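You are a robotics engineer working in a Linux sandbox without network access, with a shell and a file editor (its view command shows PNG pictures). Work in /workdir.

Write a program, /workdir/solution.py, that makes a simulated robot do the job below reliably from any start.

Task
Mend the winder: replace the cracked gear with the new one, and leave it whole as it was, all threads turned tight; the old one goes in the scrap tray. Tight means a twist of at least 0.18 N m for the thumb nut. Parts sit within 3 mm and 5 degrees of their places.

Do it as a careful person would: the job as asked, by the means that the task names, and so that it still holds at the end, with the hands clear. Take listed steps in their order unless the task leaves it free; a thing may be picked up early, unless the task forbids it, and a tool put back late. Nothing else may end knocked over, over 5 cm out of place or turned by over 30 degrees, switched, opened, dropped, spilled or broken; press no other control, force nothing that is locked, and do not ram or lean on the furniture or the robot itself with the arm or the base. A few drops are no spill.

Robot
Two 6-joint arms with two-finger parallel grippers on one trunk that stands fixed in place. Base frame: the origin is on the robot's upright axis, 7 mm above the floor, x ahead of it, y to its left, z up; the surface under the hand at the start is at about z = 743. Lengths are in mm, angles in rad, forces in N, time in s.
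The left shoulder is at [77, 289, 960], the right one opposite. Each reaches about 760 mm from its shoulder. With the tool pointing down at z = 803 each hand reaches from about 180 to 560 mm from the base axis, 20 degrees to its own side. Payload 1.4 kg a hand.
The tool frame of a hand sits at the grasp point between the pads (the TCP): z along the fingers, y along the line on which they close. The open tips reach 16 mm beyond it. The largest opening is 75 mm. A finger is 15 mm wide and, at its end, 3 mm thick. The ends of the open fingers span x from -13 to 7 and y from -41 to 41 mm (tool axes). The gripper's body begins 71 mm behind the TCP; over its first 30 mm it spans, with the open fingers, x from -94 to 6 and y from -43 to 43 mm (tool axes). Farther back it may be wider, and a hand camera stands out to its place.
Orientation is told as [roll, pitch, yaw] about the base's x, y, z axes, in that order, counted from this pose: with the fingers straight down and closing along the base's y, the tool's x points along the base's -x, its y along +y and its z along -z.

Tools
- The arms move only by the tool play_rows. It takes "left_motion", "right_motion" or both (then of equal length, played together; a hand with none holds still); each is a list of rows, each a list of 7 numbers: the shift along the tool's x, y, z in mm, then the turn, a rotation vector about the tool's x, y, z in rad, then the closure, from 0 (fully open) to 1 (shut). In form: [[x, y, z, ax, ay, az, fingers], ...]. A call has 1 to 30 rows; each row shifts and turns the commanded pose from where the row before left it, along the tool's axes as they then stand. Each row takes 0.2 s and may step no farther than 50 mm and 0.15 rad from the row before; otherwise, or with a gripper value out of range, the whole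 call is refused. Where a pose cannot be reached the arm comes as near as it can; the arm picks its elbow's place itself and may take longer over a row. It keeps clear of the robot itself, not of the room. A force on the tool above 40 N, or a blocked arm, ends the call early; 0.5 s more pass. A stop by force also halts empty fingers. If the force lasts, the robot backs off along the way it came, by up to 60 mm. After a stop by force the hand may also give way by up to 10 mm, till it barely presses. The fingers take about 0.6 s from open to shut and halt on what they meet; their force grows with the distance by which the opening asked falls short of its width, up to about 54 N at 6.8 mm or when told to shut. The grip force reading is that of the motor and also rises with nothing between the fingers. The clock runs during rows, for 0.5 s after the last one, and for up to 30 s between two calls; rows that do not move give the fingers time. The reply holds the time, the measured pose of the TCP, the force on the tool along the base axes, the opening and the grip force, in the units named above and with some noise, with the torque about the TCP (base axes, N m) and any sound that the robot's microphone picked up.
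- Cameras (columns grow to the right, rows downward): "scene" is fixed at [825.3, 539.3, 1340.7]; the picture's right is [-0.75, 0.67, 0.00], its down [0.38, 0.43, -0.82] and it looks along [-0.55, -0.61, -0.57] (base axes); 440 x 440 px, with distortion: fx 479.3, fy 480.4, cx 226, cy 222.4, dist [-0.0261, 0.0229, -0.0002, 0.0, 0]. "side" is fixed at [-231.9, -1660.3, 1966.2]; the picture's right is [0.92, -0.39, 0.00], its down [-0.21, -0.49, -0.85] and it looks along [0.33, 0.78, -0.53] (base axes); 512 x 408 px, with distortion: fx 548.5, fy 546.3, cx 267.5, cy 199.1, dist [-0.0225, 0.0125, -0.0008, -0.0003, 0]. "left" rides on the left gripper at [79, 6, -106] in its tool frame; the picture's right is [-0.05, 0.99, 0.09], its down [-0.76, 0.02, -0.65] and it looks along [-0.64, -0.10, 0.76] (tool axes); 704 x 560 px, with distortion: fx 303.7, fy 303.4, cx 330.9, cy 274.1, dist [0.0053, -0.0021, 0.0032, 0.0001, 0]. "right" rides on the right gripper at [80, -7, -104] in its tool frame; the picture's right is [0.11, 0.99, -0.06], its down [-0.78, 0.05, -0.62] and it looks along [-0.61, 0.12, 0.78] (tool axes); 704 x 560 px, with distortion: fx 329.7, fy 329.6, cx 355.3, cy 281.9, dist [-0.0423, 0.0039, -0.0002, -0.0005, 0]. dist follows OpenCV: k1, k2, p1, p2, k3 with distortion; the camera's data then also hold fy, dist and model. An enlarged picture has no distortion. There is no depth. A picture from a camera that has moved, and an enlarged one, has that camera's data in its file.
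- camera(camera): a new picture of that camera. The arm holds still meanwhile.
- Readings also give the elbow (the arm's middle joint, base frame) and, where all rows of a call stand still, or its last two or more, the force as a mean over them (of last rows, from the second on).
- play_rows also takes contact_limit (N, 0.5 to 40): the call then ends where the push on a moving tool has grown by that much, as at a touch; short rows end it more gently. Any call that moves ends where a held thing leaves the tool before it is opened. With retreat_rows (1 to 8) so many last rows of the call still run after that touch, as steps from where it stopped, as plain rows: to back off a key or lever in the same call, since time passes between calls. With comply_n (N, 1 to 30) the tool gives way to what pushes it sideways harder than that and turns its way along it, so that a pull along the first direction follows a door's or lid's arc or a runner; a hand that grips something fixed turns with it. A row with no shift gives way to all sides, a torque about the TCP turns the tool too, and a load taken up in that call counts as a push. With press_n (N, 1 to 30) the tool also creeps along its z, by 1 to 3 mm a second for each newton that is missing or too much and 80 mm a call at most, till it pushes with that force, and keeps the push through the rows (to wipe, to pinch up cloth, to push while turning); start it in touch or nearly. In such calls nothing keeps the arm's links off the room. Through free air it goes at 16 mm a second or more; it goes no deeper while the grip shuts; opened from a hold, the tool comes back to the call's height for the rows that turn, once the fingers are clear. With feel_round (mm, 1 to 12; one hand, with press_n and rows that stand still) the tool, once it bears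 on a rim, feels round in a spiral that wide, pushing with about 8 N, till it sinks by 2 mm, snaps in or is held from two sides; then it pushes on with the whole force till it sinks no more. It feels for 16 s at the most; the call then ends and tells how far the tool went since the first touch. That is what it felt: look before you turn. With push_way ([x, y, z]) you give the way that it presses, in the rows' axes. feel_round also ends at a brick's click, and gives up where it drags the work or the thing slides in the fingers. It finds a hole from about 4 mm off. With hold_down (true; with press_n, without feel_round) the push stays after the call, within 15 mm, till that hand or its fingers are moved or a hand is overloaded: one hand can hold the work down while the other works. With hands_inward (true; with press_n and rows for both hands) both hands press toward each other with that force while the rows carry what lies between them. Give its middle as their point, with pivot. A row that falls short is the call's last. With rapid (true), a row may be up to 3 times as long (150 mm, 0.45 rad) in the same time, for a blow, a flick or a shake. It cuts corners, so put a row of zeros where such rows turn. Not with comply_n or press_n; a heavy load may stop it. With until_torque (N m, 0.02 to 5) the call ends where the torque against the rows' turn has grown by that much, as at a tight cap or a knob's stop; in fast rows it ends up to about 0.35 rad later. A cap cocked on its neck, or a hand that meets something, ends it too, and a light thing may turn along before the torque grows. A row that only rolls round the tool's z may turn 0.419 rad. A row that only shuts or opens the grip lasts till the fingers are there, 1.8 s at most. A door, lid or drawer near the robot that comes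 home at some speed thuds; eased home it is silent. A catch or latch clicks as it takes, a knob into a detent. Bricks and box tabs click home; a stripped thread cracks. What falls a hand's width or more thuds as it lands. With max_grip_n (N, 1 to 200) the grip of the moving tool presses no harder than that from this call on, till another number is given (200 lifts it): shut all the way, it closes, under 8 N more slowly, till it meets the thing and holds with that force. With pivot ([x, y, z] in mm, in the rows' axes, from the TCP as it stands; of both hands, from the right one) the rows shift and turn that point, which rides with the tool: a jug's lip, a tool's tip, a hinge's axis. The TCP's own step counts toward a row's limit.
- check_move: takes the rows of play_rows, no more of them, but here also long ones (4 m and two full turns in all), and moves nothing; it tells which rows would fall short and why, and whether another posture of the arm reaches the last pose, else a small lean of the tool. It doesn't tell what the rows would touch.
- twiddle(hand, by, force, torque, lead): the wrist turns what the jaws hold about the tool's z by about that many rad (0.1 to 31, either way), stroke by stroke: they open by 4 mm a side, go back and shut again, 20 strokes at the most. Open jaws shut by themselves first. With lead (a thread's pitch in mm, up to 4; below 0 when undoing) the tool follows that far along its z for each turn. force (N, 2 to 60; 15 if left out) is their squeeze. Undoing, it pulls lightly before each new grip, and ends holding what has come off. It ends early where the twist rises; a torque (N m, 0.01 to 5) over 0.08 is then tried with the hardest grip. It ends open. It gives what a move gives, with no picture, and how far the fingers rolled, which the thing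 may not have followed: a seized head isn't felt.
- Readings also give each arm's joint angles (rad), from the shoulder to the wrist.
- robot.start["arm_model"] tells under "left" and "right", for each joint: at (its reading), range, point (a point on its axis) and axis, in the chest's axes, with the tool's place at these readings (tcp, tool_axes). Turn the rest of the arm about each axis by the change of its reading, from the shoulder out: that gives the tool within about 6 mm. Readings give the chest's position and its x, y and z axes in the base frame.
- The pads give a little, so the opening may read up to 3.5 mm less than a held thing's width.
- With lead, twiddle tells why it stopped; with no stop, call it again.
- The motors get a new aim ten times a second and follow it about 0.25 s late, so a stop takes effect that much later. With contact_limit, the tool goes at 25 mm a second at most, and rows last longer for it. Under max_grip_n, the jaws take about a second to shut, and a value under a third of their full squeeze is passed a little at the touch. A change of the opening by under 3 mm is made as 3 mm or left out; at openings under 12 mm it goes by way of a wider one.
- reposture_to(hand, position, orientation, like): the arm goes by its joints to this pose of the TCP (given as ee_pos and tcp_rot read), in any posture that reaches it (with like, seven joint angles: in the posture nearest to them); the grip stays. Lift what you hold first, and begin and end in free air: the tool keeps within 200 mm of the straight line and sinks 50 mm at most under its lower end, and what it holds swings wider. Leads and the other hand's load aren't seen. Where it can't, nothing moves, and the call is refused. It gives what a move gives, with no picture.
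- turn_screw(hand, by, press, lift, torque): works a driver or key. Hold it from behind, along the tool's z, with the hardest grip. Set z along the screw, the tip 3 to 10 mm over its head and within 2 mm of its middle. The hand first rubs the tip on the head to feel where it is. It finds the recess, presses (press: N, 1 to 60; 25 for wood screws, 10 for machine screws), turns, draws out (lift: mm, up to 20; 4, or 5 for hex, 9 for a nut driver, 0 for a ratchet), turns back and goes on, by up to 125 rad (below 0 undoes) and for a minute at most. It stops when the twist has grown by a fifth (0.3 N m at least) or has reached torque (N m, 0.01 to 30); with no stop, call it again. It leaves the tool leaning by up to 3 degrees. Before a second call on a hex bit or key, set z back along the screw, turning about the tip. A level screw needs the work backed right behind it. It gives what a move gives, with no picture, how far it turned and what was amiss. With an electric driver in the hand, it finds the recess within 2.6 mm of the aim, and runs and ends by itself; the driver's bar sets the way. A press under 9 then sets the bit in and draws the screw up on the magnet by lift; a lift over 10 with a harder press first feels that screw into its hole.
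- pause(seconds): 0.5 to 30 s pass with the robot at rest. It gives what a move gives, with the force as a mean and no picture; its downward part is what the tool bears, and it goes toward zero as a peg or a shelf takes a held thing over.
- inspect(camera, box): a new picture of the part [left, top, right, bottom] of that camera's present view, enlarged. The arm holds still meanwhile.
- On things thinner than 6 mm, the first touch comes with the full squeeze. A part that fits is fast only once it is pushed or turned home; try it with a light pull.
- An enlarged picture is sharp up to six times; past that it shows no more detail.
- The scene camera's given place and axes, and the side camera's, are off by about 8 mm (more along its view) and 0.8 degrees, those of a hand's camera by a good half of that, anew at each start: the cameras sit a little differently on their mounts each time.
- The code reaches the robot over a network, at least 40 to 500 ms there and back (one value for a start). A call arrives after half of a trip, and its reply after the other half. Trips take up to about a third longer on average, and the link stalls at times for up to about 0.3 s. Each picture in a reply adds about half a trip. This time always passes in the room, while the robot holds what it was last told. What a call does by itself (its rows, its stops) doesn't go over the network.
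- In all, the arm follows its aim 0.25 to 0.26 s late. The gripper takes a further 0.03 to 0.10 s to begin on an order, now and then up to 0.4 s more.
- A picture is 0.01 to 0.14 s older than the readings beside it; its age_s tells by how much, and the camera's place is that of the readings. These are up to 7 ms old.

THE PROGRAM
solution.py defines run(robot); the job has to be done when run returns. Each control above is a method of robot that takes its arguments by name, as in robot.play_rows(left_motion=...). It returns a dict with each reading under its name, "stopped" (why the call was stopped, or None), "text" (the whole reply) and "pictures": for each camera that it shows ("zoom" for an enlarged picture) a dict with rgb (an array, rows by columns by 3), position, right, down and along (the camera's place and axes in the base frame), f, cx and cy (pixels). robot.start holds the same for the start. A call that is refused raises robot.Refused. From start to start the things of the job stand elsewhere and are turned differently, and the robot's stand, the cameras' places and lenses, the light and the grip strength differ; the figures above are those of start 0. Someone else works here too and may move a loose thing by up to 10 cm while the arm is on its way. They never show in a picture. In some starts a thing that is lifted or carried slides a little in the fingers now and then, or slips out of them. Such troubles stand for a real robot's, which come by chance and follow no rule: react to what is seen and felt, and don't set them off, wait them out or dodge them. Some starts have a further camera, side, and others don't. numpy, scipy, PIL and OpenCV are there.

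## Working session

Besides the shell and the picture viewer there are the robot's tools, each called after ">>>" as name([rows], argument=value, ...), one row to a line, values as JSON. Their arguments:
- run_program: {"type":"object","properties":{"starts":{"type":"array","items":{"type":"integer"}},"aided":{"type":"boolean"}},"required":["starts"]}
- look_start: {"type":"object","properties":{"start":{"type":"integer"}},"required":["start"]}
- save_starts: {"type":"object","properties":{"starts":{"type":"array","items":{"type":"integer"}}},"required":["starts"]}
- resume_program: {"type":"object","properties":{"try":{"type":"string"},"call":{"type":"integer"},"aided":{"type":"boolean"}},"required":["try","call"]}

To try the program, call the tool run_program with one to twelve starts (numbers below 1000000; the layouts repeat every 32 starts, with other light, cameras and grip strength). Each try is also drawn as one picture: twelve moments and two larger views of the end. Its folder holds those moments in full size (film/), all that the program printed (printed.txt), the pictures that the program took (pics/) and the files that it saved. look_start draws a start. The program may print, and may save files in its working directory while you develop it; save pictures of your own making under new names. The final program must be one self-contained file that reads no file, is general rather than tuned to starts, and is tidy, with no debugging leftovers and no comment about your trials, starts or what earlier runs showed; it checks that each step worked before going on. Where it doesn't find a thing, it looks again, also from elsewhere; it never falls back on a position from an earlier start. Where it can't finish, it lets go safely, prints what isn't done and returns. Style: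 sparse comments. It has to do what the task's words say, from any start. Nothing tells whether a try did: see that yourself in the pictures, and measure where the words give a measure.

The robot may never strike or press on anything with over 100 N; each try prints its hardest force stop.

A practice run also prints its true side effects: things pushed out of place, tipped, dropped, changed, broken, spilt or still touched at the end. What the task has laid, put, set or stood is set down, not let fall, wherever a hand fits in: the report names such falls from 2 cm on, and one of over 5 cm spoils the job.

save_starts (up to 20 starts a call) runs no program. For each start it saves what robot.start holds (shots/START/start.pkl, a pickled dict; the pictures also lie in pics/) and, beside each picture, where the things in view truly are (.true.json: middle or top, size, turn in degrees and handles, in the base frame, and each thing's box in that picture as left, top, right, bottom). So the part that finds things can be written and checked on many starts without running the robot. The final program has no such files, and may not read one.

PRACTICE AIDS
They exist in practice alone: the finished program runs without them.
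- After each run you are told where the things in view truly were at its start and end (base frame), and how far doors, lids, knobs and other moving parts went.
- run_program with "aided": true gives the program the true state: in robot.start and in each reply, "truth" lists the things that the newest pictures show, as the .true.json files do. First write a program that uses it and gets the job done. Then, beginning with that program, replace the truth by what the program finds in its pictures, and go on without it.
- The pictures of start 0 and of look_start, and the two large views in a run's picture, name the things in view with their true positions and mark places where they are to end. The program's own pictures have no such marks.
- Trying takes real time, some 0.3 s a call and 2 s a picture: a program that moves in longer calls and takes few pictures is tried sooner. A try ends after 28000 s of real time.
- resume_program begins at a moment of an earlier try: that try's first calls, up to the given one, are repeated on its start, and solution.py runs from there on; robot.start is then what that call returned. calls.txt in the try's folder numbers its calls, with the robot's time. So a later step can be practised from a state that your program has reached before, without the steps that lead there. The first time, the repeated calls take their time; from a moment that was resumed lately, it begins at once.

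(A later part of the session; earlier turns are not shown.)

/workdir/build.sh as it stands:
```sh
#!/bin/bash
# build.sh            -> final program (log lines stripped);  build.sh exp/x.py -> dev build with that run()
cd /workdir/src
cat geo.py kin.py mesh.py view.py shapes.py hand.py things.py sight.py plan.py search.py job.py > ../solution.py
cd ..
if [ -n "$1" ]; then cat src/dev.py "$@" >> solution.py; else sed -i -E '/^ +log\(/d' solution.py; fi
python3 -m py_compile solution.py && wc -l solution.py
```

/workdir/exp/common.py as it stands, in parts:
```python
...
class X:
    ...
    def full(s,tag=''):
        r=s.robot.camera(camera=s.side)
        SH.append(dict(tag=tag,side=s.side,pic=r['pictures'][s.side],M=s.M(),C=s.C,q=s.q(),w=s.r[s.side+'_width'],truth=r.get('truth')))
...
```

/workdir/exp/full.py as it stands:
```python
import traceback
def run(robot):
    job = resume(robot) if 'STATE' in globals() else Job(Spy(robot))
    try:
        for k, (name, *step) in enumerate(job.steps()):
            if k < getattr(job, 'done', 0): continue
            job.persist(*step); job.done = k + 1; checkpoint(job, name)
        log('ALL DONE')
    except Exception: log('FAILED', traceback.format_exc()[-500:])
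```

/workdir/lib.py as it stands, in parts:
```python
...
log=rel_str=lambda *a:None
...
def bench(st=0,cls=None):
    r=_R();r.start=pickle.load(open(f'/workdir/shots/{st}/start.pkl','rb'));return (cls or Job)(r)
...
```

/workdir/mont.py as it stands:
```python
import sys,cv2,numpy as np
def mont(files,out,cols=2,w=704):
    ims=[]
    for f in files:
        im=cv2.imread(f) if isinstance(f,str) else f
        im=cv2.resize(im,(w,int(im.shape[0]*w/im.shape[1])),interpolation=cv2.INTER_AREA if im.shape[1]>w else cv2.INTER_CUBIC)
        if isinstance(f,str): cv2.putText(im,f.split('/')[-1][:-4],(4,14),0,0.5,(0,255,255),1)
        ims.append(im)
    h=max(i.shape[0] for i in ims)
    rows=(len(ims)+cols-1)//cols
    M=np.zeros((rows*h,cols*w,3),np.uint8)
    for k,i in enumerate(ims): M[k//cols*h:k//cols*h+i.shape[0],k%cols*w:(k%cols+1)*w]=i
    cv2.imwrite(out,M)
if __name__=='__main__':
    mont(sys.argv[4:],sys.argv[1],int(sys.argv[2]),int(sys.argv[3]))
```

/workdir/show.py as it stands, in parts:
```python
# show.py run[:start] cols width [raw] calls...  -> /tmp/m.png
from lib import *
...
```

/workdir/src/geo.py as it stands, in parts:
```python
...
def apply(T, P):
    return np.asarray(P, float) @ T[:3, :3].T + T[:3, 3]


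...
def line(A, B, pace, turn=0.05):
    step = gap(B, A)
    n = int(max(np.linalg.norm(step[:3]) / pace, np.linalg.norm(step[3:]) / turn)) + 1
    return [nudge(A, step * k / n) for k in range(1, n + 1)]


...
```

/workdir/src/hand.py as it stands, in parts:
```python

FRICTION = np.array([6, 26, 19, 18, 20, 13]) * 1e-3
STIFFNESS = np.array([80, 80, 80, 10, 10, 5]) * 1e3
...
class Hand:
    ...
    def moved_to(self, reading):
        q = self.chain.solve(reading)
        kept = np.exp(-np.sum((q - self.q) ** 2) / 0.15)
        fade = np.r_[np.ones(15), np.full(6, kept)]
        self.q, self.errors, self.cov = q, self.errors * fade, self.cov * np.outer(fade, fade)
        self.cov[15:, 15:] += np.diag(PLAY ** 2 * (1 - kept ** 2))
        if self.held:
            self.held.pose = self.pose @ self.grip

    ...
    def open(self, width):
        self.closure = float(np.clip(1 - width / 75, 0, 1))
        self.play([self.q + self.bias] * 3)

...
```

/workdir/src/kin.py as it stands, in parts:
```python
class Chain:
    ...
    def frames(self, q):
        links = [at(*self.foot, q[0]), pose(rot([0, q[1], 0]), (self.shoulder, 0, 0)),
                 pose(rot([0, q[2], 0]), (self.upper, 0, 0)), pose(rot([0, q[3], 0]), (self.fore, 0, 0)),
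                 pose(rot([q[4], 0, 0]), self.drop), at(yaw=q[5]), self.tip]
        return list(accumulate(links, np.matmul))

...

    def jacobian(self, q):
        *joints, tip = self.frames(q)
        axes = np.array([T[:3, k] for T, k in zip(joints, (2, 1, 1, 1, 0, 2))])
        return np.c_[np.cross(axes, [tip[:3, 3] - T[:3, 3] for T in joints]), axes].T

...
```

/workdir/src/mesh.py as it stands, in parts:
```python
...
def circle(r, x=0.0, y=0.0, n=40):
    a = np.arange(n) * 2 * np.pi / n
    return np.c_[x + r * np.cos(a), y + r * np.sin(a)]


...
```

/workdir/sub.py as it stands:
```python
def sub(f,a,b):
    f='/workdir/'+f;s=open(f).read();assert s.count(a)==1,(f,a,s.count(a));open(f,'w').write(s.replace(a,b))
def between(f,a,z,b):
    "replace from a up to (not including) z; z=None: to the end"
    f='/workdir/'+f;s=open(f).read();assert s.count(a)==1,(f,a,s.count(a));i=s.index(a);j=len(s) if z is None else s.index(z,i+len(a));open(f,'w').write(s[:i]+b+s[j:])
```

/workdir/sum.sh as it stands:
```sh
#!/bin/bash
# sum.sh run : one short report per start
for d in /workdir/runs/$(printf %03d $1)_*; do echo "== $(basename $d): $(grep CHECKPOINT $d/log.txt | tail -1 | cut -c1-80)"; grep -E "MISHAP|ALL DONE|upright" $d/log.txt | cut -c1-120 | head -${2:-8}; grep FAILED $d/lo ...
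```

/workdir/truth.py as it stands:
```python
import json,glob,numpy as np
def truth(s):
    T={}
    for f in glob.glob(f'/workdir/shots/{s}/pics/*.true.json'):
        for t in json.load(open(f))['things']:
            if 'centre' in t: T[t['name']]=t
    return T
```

>>> run_program(starts=[206,193,171,198], aided=true)

```text
start 206: the program ran to its end; ended at 523 s after 278 calls; force stops 0; side effects: none; picture: runs/030_start206/film.png
truly, at the start (base frame, mm): wool winder base middle [473.0, -7.0, 796.0], turned -92.0 degrees; large gear middle [474.0, 20.0, 787.0], turned -92.0 degrees; new gear middle [539.0, -211.0, 767.0], turned -59.0 degrees; gear bridge middle [473.0, -7.0, 787.0], turned -92.0 degrees; crank middle [473.0, 20.0, 812.0], turned -92.0 degrees; winding cone middle [471.0, -62.0, 836.0], turned -92.0 degrees; thumb nut middle [476.0, 95.0, 801.0], turned -92.0 degrees; cracked gear middle [475.0, -62.0, 787.0], turned -92.0 degrees; scrap tray top [487.0, 280.0, 754.0], turned -86.0 degrees; scrap tray middle [487.0, 280.0, 764.0], turned -86.0 degrees; leaflet middle [707.0, 13.0, 883.0], turned -85.0 degrees
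truly, at the end (base frame, mm): wool winder base middle [473.0, -7.0, 796.0], turned -92.0 degrees; large gear middle [474.0, 20.0, 787.0], turned -93.0 degrees; new gear middle [539.0, -211.0, 767.0], turned -59.0 degrees; gear bridge middle [473.0, -7.0, 787.0], turned -92.0 degrees; crank middle [474.0, 20.0, 812.0], turned -93.0 degrees; winding cone middle [471.0, -61.0, 836.0], turned -92.0 degrees; thumb nut middle [476.0, 95.0, 801.0], turned -92.0 degrees; cracked gear middle [474.0, -62.0, 787.0], turned -92.0 degrees; scrap tray top [487.0, 280.0, 754.0], turned -86.0 degrees; leaflet middle [707.0, 13.0, 883.0], turned -85.0 degrees; scrap tray middle [487.0, 280.0, 764.0], turned -86.0 degrees; felt pen middle [652.0, -328.0, 756.0], turned 13.0 degrees; stitch length dial middle [821.0, -105.0, 984.0], turned to 100.0 degrees (shut 0.0, open 200.0); needle position dial middle [840.0, 6.0, 1020.0], turned to 24.0 degrees (shut 0.0, open 48.0); stitch width dial middle [849.0, -105.0, 1020.0], turned to 0.0 degrees (shut 0.0, open 88.0); pen cap middle [666.0, -387.0, 757.0], turned 13.0 degrees
truly, parts that move: thread tension dial turns from 0 (shut) to 110 (open) degrees: 41.1 at the start, 41.1 to 41.1 on the way, 41.1 at the end; stitch length dial turns from 0 (shut) to 200 (open) degrees: 100 at the start, 100 to 100 on the way, 100 at the end; stitch width dial turns from 0 (shut) to 88 (open) degrees: 0 at the start, 0 to 0 on the way, 0 at the end; needle position dial turns from 0 (shut) to 48 (open) degrees: 24 at the start, 24 to 24 on the way, 24 at the end; sewing pedal turns from 0 (shut) to 12 (open) degrees: -0 at the start, -0 to -0 on the way, -0 at the end

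start 193: the program ran to its end; ended at 503 s after 283 calls; force stops 0; side effects: none; picture: runs/030_start193/film.png
truly, at the start (base frame, mm): wool winder base middle [452.0, -223.0, 799.0], turned -68.0 degrees; large gear middle [442.0, -198.0, 790.0], turned -68.0 degrees; new gear middle [547.0, -363.0, 770.0], turned -84.0 degrees; gear bridge middle [452.0, -223.0, 790.0], turned -68.0 degrees; crank middle [441.0, -198.0, 815.0], turned -68.0 degrees; winding cone middle [473.0, -274.0, 839.0], turned -68.0 degrees; thumb nut middle [413.0, -129.0, 804.0], turned -68.0 degrees; cracked gear middle [476.0, -273.0, 790.0], turned -68.0 degrees; scrap tray top [306.0, 84.0, 757.0], turned -57.0 degrees; fabric swatch middle [298.0, 377.0, 755.0], its own corners [[204.0, 380.0, 754.0], [248.0, 303.0, 755.0], [389.0, 375.0, 754.0], [346.0, 452.0, 754.0]], 100% lying open; fabric swatch middle [372.0, 271.0, 754.0], its own corners [[279.0, 259.0, 754.0], [333.0, 190.0, 754.0], [462.0, 283.0, 754.0], [408.0, 352.0, 754.0]], 100% lying open; empty bobbin middle [474.0, 245.0, 763.0], turned -55.0 degrees; tailor chalk middle [421.0, 439.0, 757.0], turned 7.0 degrees; thimble middle [506.0, 354.0, 764.0], turned -26.0 degrees; bobbin middle [509.0, 269.0, 763.0], turned -55.0 degrees; empty bobbin middle [502.0, 205.0, 763.0], turned -55.0 degrees
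truly, at the end (base frame, mm): wool winder base middle [452.0, -223.0, 799.0], turned -68.0 degrees; large gear middle [442.0, -198.0, 790.0], turned -68.0 degrees; new gear middle [547.0, -363.0, 770.0], turned -84.0 degrees; gear bridge middle [452.0, -223.0, 790.0], turned -68.0 degrees; crank middle [442.0, -198.0, 815.0], turned -68.0 degrees; winding cone middle [473.0, -274.0, 839.0], turned -67.0 degrees; thumb nut middle [413.0, -129.0, 804.0], turned -68.0 degrees; cracked gear middle [476.0, -273.0, 790.0], turned -67.0 degrees; scrap tray top [306.0, 84.0, 757.0], turned -57.0 degrees; fabric swatch middle [298.0, 377.0, 755.0], its own corners [[204.0, 380.0, 754.0], [248.0, 303.0, 755.0], [389.0, 375.0, 754.0], [346.0, 452.0, 754.0]], 100% lying open; tailor chalk middle [288.0, 520.0, 757.0], turned -44.0 degrees; tailor chalk middle [421.0, 439.0, 757.0], turned 7.0 degrees; leaflet middle [612.0, -77.0, 886.0], turned -55.0 degrees; ruler middle [261.0, 573.0, 755.0], turned 35.0 degrees; fabric swatch middle [372.0, 271.0, 754.0], its own corners [[279.0, 259.0, 754.0], [333.0, 190.0, 754.0], [462.0, 283.0, 754.0], [408.0, 352.0, 754.0]], 100% lying open; thread spool middle [417.0, 578.0, 766.0], turned -57.0 degrees
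truly, parts that move: thread take-up lever slides from 0 (shut) to 34 (open) mm: 0 at the start, 0 to 0 on the way, 0 at the end; bobbin cover slides from 0 (shut) to 32 (open) mm: 0 at the start, 0 to 0 on the way, 0 at the end; thread tension dial turns from 0 (shut) to 110 (open) degrees: 41.1 at the start, 41.1 to 41.1 on the way, 41.1 at the end

start 171: the program ran to its end; ended at 642 s after 302 calls; force stops 0; side effects: none; picture: runs/030_start171/film.png
truly, at the start (base frame, mm): wool winder base middle [455.0, 2.0, 804.0], turned -133.0 degrees; large gear middle [473.0, 21.0, 795.0], turned -133.0 degrees; new gear middle [346.0, -251.0, 775.0], turned -143.0 degrees; gear bridge middle [455.0, 2.0, 796.0], turned -133.0 degrees; crank middle [473.0, 21.0, 821.0], turned -133.0 degrees; winding cone middle [417.0, -39.0, 845.0], turned -133.0 degrees; thumb nut middle [524.0, 76.0, 810.0], turned -133.0 degrees; cracked gear middle [420.0, -41.0, 795.0], turned -133.0 degrees; scrap tray top [690.0, 136.0, 763.0], turned -145.0 degrees; leaflet middle [591.0, -211.0, 891.0], turned -131.0 degrees; stitch length dial middle [588.0, -374.0, 993.0], turned to 100.0 degrees (shut 0.0, open 200.0); felt pen middle [346.0, -422.0, 765.0], turned -53.0 degrees; stitch selector dial middle [567.0, -397.0, 913.0], turned to 60.0 degrees (shut 0.0, open 180.0); reverse lever middle [600.0, -362.0, 919.0], slid to -0.0 (shut 0.0, open 20.0); stitch width dial middle [607.0, -394.0, 1028.0], turned to 0.0 degrees (shut 0.0, open 88.0); pen cap middle [297.0, -459.0, 766.0], turned -53.0 degrees
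truly, at the end (base frame, mm): wool winder base middle [455.0, 2.0, 804.0], turned -133.0 degrees; large gear middle [473.0, 21.0, 795.0], turned -133.0 degrees; new gear middle [346.0, -251.0, 775.0], turned -143.0 degrees; gear bridge middle [455.0, 2.0, 796.0], turned -133.0 degrees; crank middle [473.0, 22.0, 821.0], turned -133.0 degrees; winding cone middle [417.0, -39.0, 845.0], turned -133.0 degrees; thumb nut middle [524.0, 76.0, 810.0], turned -133.0 degrees; cracked gear middle [419.0, -41.0, 795.0], turned -133.0 degrees; scrap tray top [690.0, 136.0, 763.0], turned -145.0 degrees; leaflet middle [591.0, -211.0, 891.0], turned -131.0 degrees; scrap tray middle [690.0, 136.0, 773.0], turned -145.0 degrees; reverse lever middle [600.0, -362.0, 919.0], slid to -0.0 (shut 0.0, open 20.0); bobbin cover middle [746.0, -206.0, 830.0], slid to 0.0 (shut 0.0, open 32.0); stitch length dial middle [588.0, -374.0, 993.0], turned to 100.0 degrees (shut 0.0, open 200.0); stitch selector dial middle [567.0, -397.0, 913.0], turned to 60.0 degrees (shut 0.0, open 180.0); bobbin middle [756.0, -214.0, 822.0], turned -131.0 degrees
truly, parts that move: stitch length dial turns from 0 (shut) to 200 (open) degrees: 100 at the start, 100 to 100 on the way, 100 at the end; stitch selector dial turns from 0 (shut) to 180 (open) degrees: 60 at the start, 60 to 60 on the way, 60 at the end; reverse lever slides from 0 (shut) to 20 (open) mm: -0 at the start, -0 to -0 on the way, -0 at the end; stitch width dial turns from 0 (shut) to 88 (open) degrees: 0 at the start, 0 to 0 on the way, 0 at the end; sewing pedal turns from 0 (shut) to 12 (open) degrees: -0 at the start, -0 to -0 on the way, -0 at the end; bobbin cover slides from 0 (shut) to 32 (open) mm: 0 at the start, 0 to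 0 on the way, 0 at the end; thread take-up lever slides from 0 (shut) to 34 (open) mm: 0 at the start, 0 to 0 on the way, 0 at the end

start 198: the program ran to its end; ended at 659 s after 299 calls; force stops 0; side effects: none; picture: runs/030_start198/film.png
truly, at the start (base frame, mm): wool winder base middle [471.0, 57.0, 793.0], turned -42.0 degrees; large gear middle [451.0, 75.0, 784.0], turned -42.0 degrees; new gear middle [610.0, -103.0, 764.0], turned -35.0 degrees; gear bridge middle [471.0, 57.0, 785.0], turned -42.0 degrees; crank middle [451.0, 75.0, 810.0], turned -42.0 degrees; winding cone middle [512.0, 21.0, 834.0], turned -42.0 degrees; thumb nut middle [395.0, 125.0, 799.0], turned -42.0 degrees; cracked gear middle [514.0, 23.0, 784.0], turned -42.0 degrees; scrap tray top [320.0, 217.0, 752.0], turned -34.0 degrees; scrap tray middle [320.0, 217.0, 762.0], turned -34.0 degrees; thread take-up lever middle [642.0, 332.0, 1020.0], slid to 0.0 (shut 0.0, open 34.0); leaflet middle [651.0, 169.0, 881.0], turned -42.0 degrees; fabric swatch middle [336.0, 451.0, 748.0], its own corners [[248.0, 418.0, 748.0], [317.0, 363.0, 748.0], [421.0, 484.0, 748.0], [351.0, 539.0, 748.0]], 100% lying open; bobbin middle [513.0, 386.0, 758.0], turned -42.0 degrees; empty bobbin middle [477.0, 418.0, 758.0], turned -42.0 degrees; empty bobbin middle [441.0, 450.0, 758.0], turned -42.0 degrees
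truly, at the end (base frame, mm): wool winder base middle [471.0, 57.0, 793.0], turned -42.0 degrees; large gear middle [451.0, 75.0, 784.0], turned -41.0 degrees; new gear middle [610.0, -103.0, 764.0], turned -35.0 degrees; gear bridge middle [471.0, 57.0, 785.0], turned -42.0 degrees; crank middle [451.0, 75.0, 810.0], turned -41.0 degrees; winding cone middle [513.0, 21.0, 834.0], turned -40.0 degrees; thumb nut middle [395.0, 125.0, 799.0], turned -42.0 degrees; cracked gear middle [515.0, 23.0, 784.0], turned -40.0 degrees; scrap tray top [320.0, 217.0, 752.0], turned -34.0 degrees; leaflet middle [651.0, 169.0, 881.0], turned -42.0 degrees; fabric swatch middle [336.0, 451.0, 748.0], its own corners [[248.0, 418.0, 748.0], [317.0, 363.0, 748.0], [421.0, 484.0, 748.0], [351.0, 539.0, 748.0]], 100% lying open; scrap tray middle [320.0, 217.0, 762.0], turned -34.0 degrees; fabric swatch middle [239.0, 537.0, 749.0], its own corners [[147.0, 518.0, 749.0], [207.0, 453.0, 750.0], [328.0, 557.0, 749.0], [268.0, 621.0, 749.0]], 100% lying open; empty bobbin middle [441.0, 450.0, 758.0], turned -42.0 degrees; thimble middle [412.0, 516.0, 758.0], turned -30.0 degrees; empty bobbin middle [477.0, 418.0, 758.0], turned -42.0 degrees
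truly, parts that move: thread take-up lever slides from 0 (shut) to 34 (open) mm: 0 at the start, 0 to 0 on the way, 0 at the end; bobbin cover slides from 0 (shut) to 32 (open) mm: 0 at the start, 0 to 0 on the way, 0 at the end
```

```bash
cd /workdir && ./sum.sh 30 | head -20; for d in runs/030_*; do echo -n "$(grep -c 'reach miss' $d/log.txt)/$(grep -c 'line up' $d/log.txt)/$(grep -c 'push home' $d/log.txt) "; done; cat > /tmp/t13.py <<'EOF'
from lib import *
import re
def events(d):
    E=[]
    for l in open(d+'/log.txt'):
        if 'LEARN' in l:
            a=[np.array(x.split(),float) for x in re.findall(r'\[([^\]]*)\]',l)]
            E.append((l.split()[2],*a))
    return E
if __name__=='__main__':
  D=sorted(glob.glob('/workdir/runs/%03d_*'%int(sys.argv[1])))[:4]
  im=np.full((300*len(D),400*4,3),255,np.uint8);ch=bench(0).hands[0].chain
  for r,d in enumerate(D):
    for side,call,q,way,dist,short,lead in events(d):
        fr=ch.frames(q);w=apply(fr[-1],ch.wrist)
        for c,j in enumerate((1,2,3,4)):
            moved=way[j]*(dist[j]-short[j])
            if abs(way[j])==1 and way[j]*dist[j]>0:
                lever=(w-fr[j][:3,3])@fr[0][:3,0] if j<3 else 250+300*(q[1:4].sum() if j==3 else q[4])
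                p=(int(c*400+20+lever*.65),int(r*300+150-(lead[j]+short[j])*2))
                cv2.circle(im,p,3,(0,0,255) if side=='right' else (255,0,0),-1 if moved>3 else 1)
    for c in range(4):
        for v in range(-60,61,20): cv2.line(im,(c*400+10,r*300+150-2*v),(c*400+390,r*300+150-2*v),(0,0,0) if v==0 else (200,200,200),1)
    cv2.putText(im,d[-3:],(5,r*300+20),0,.6,(0,0,0),1)
  cv2.imwrite('/tmp/m.png',im)
EOF
./py /tmp/t13.py 30
```

```text
== 030_start171: [44] CHECKPOINT survey 93 80.8
[302] ALL DONE
== 030_start193: [45] CHECKPOINT survey 99 80.3
[283] ALL DONE
== 030_start198: [47] CHECKPOINT survey 105 98.2
[299] ALL DONE
== 030_start206: [45] CHECKPOINT survey 86 79.1
[278] ALL DONE
25/15/4 23/8/4 24/16/4 21/13/4 
```

View /tmp/m.png

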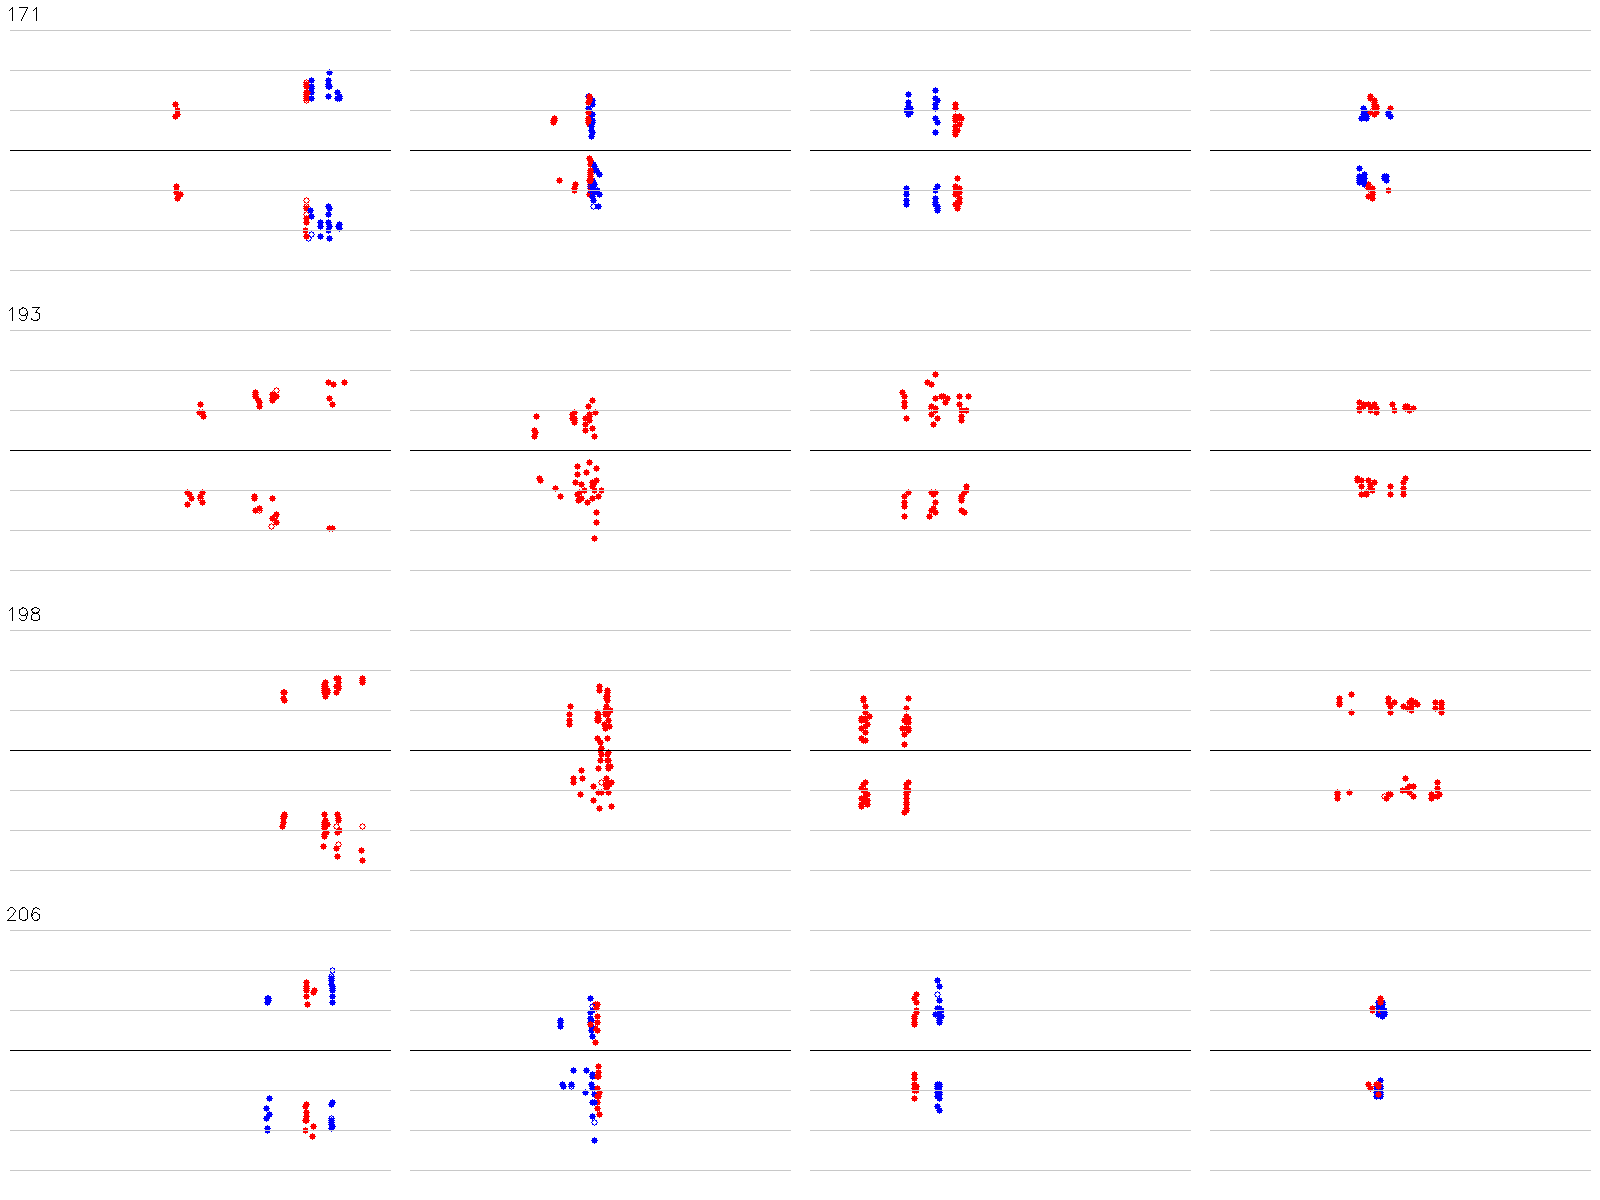

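```bash
cd /workdir && cat > /tmp/e.py <<'EOF'
from sub import *
sub('src/kin.py','''    def jacobian(self, q):''','''    def load(self, q):
        """A measure of the load on the shoulder, with which its friction grows."""
        return 50 + np.linalg.norm(self.frames(q)[4][:2, 3] - self.foot[:2])

    def jacobian(self, q):''')
sub('src/hand.py','''        kept = np.exp(''','''        self.friction[1] *= self.chain.load(q) / self.chain.load(self.q)
        kept = np.exp(''')
sub('src/hand.py','[6, 26, 19, 18, 20, 13]','[6, 24, 19, 18, 20, 13]')
EOF
./py /tmp/e.py; ./build.sh exp/full.py && cp -r src old/src31
```

```text
2036 solution.py
```

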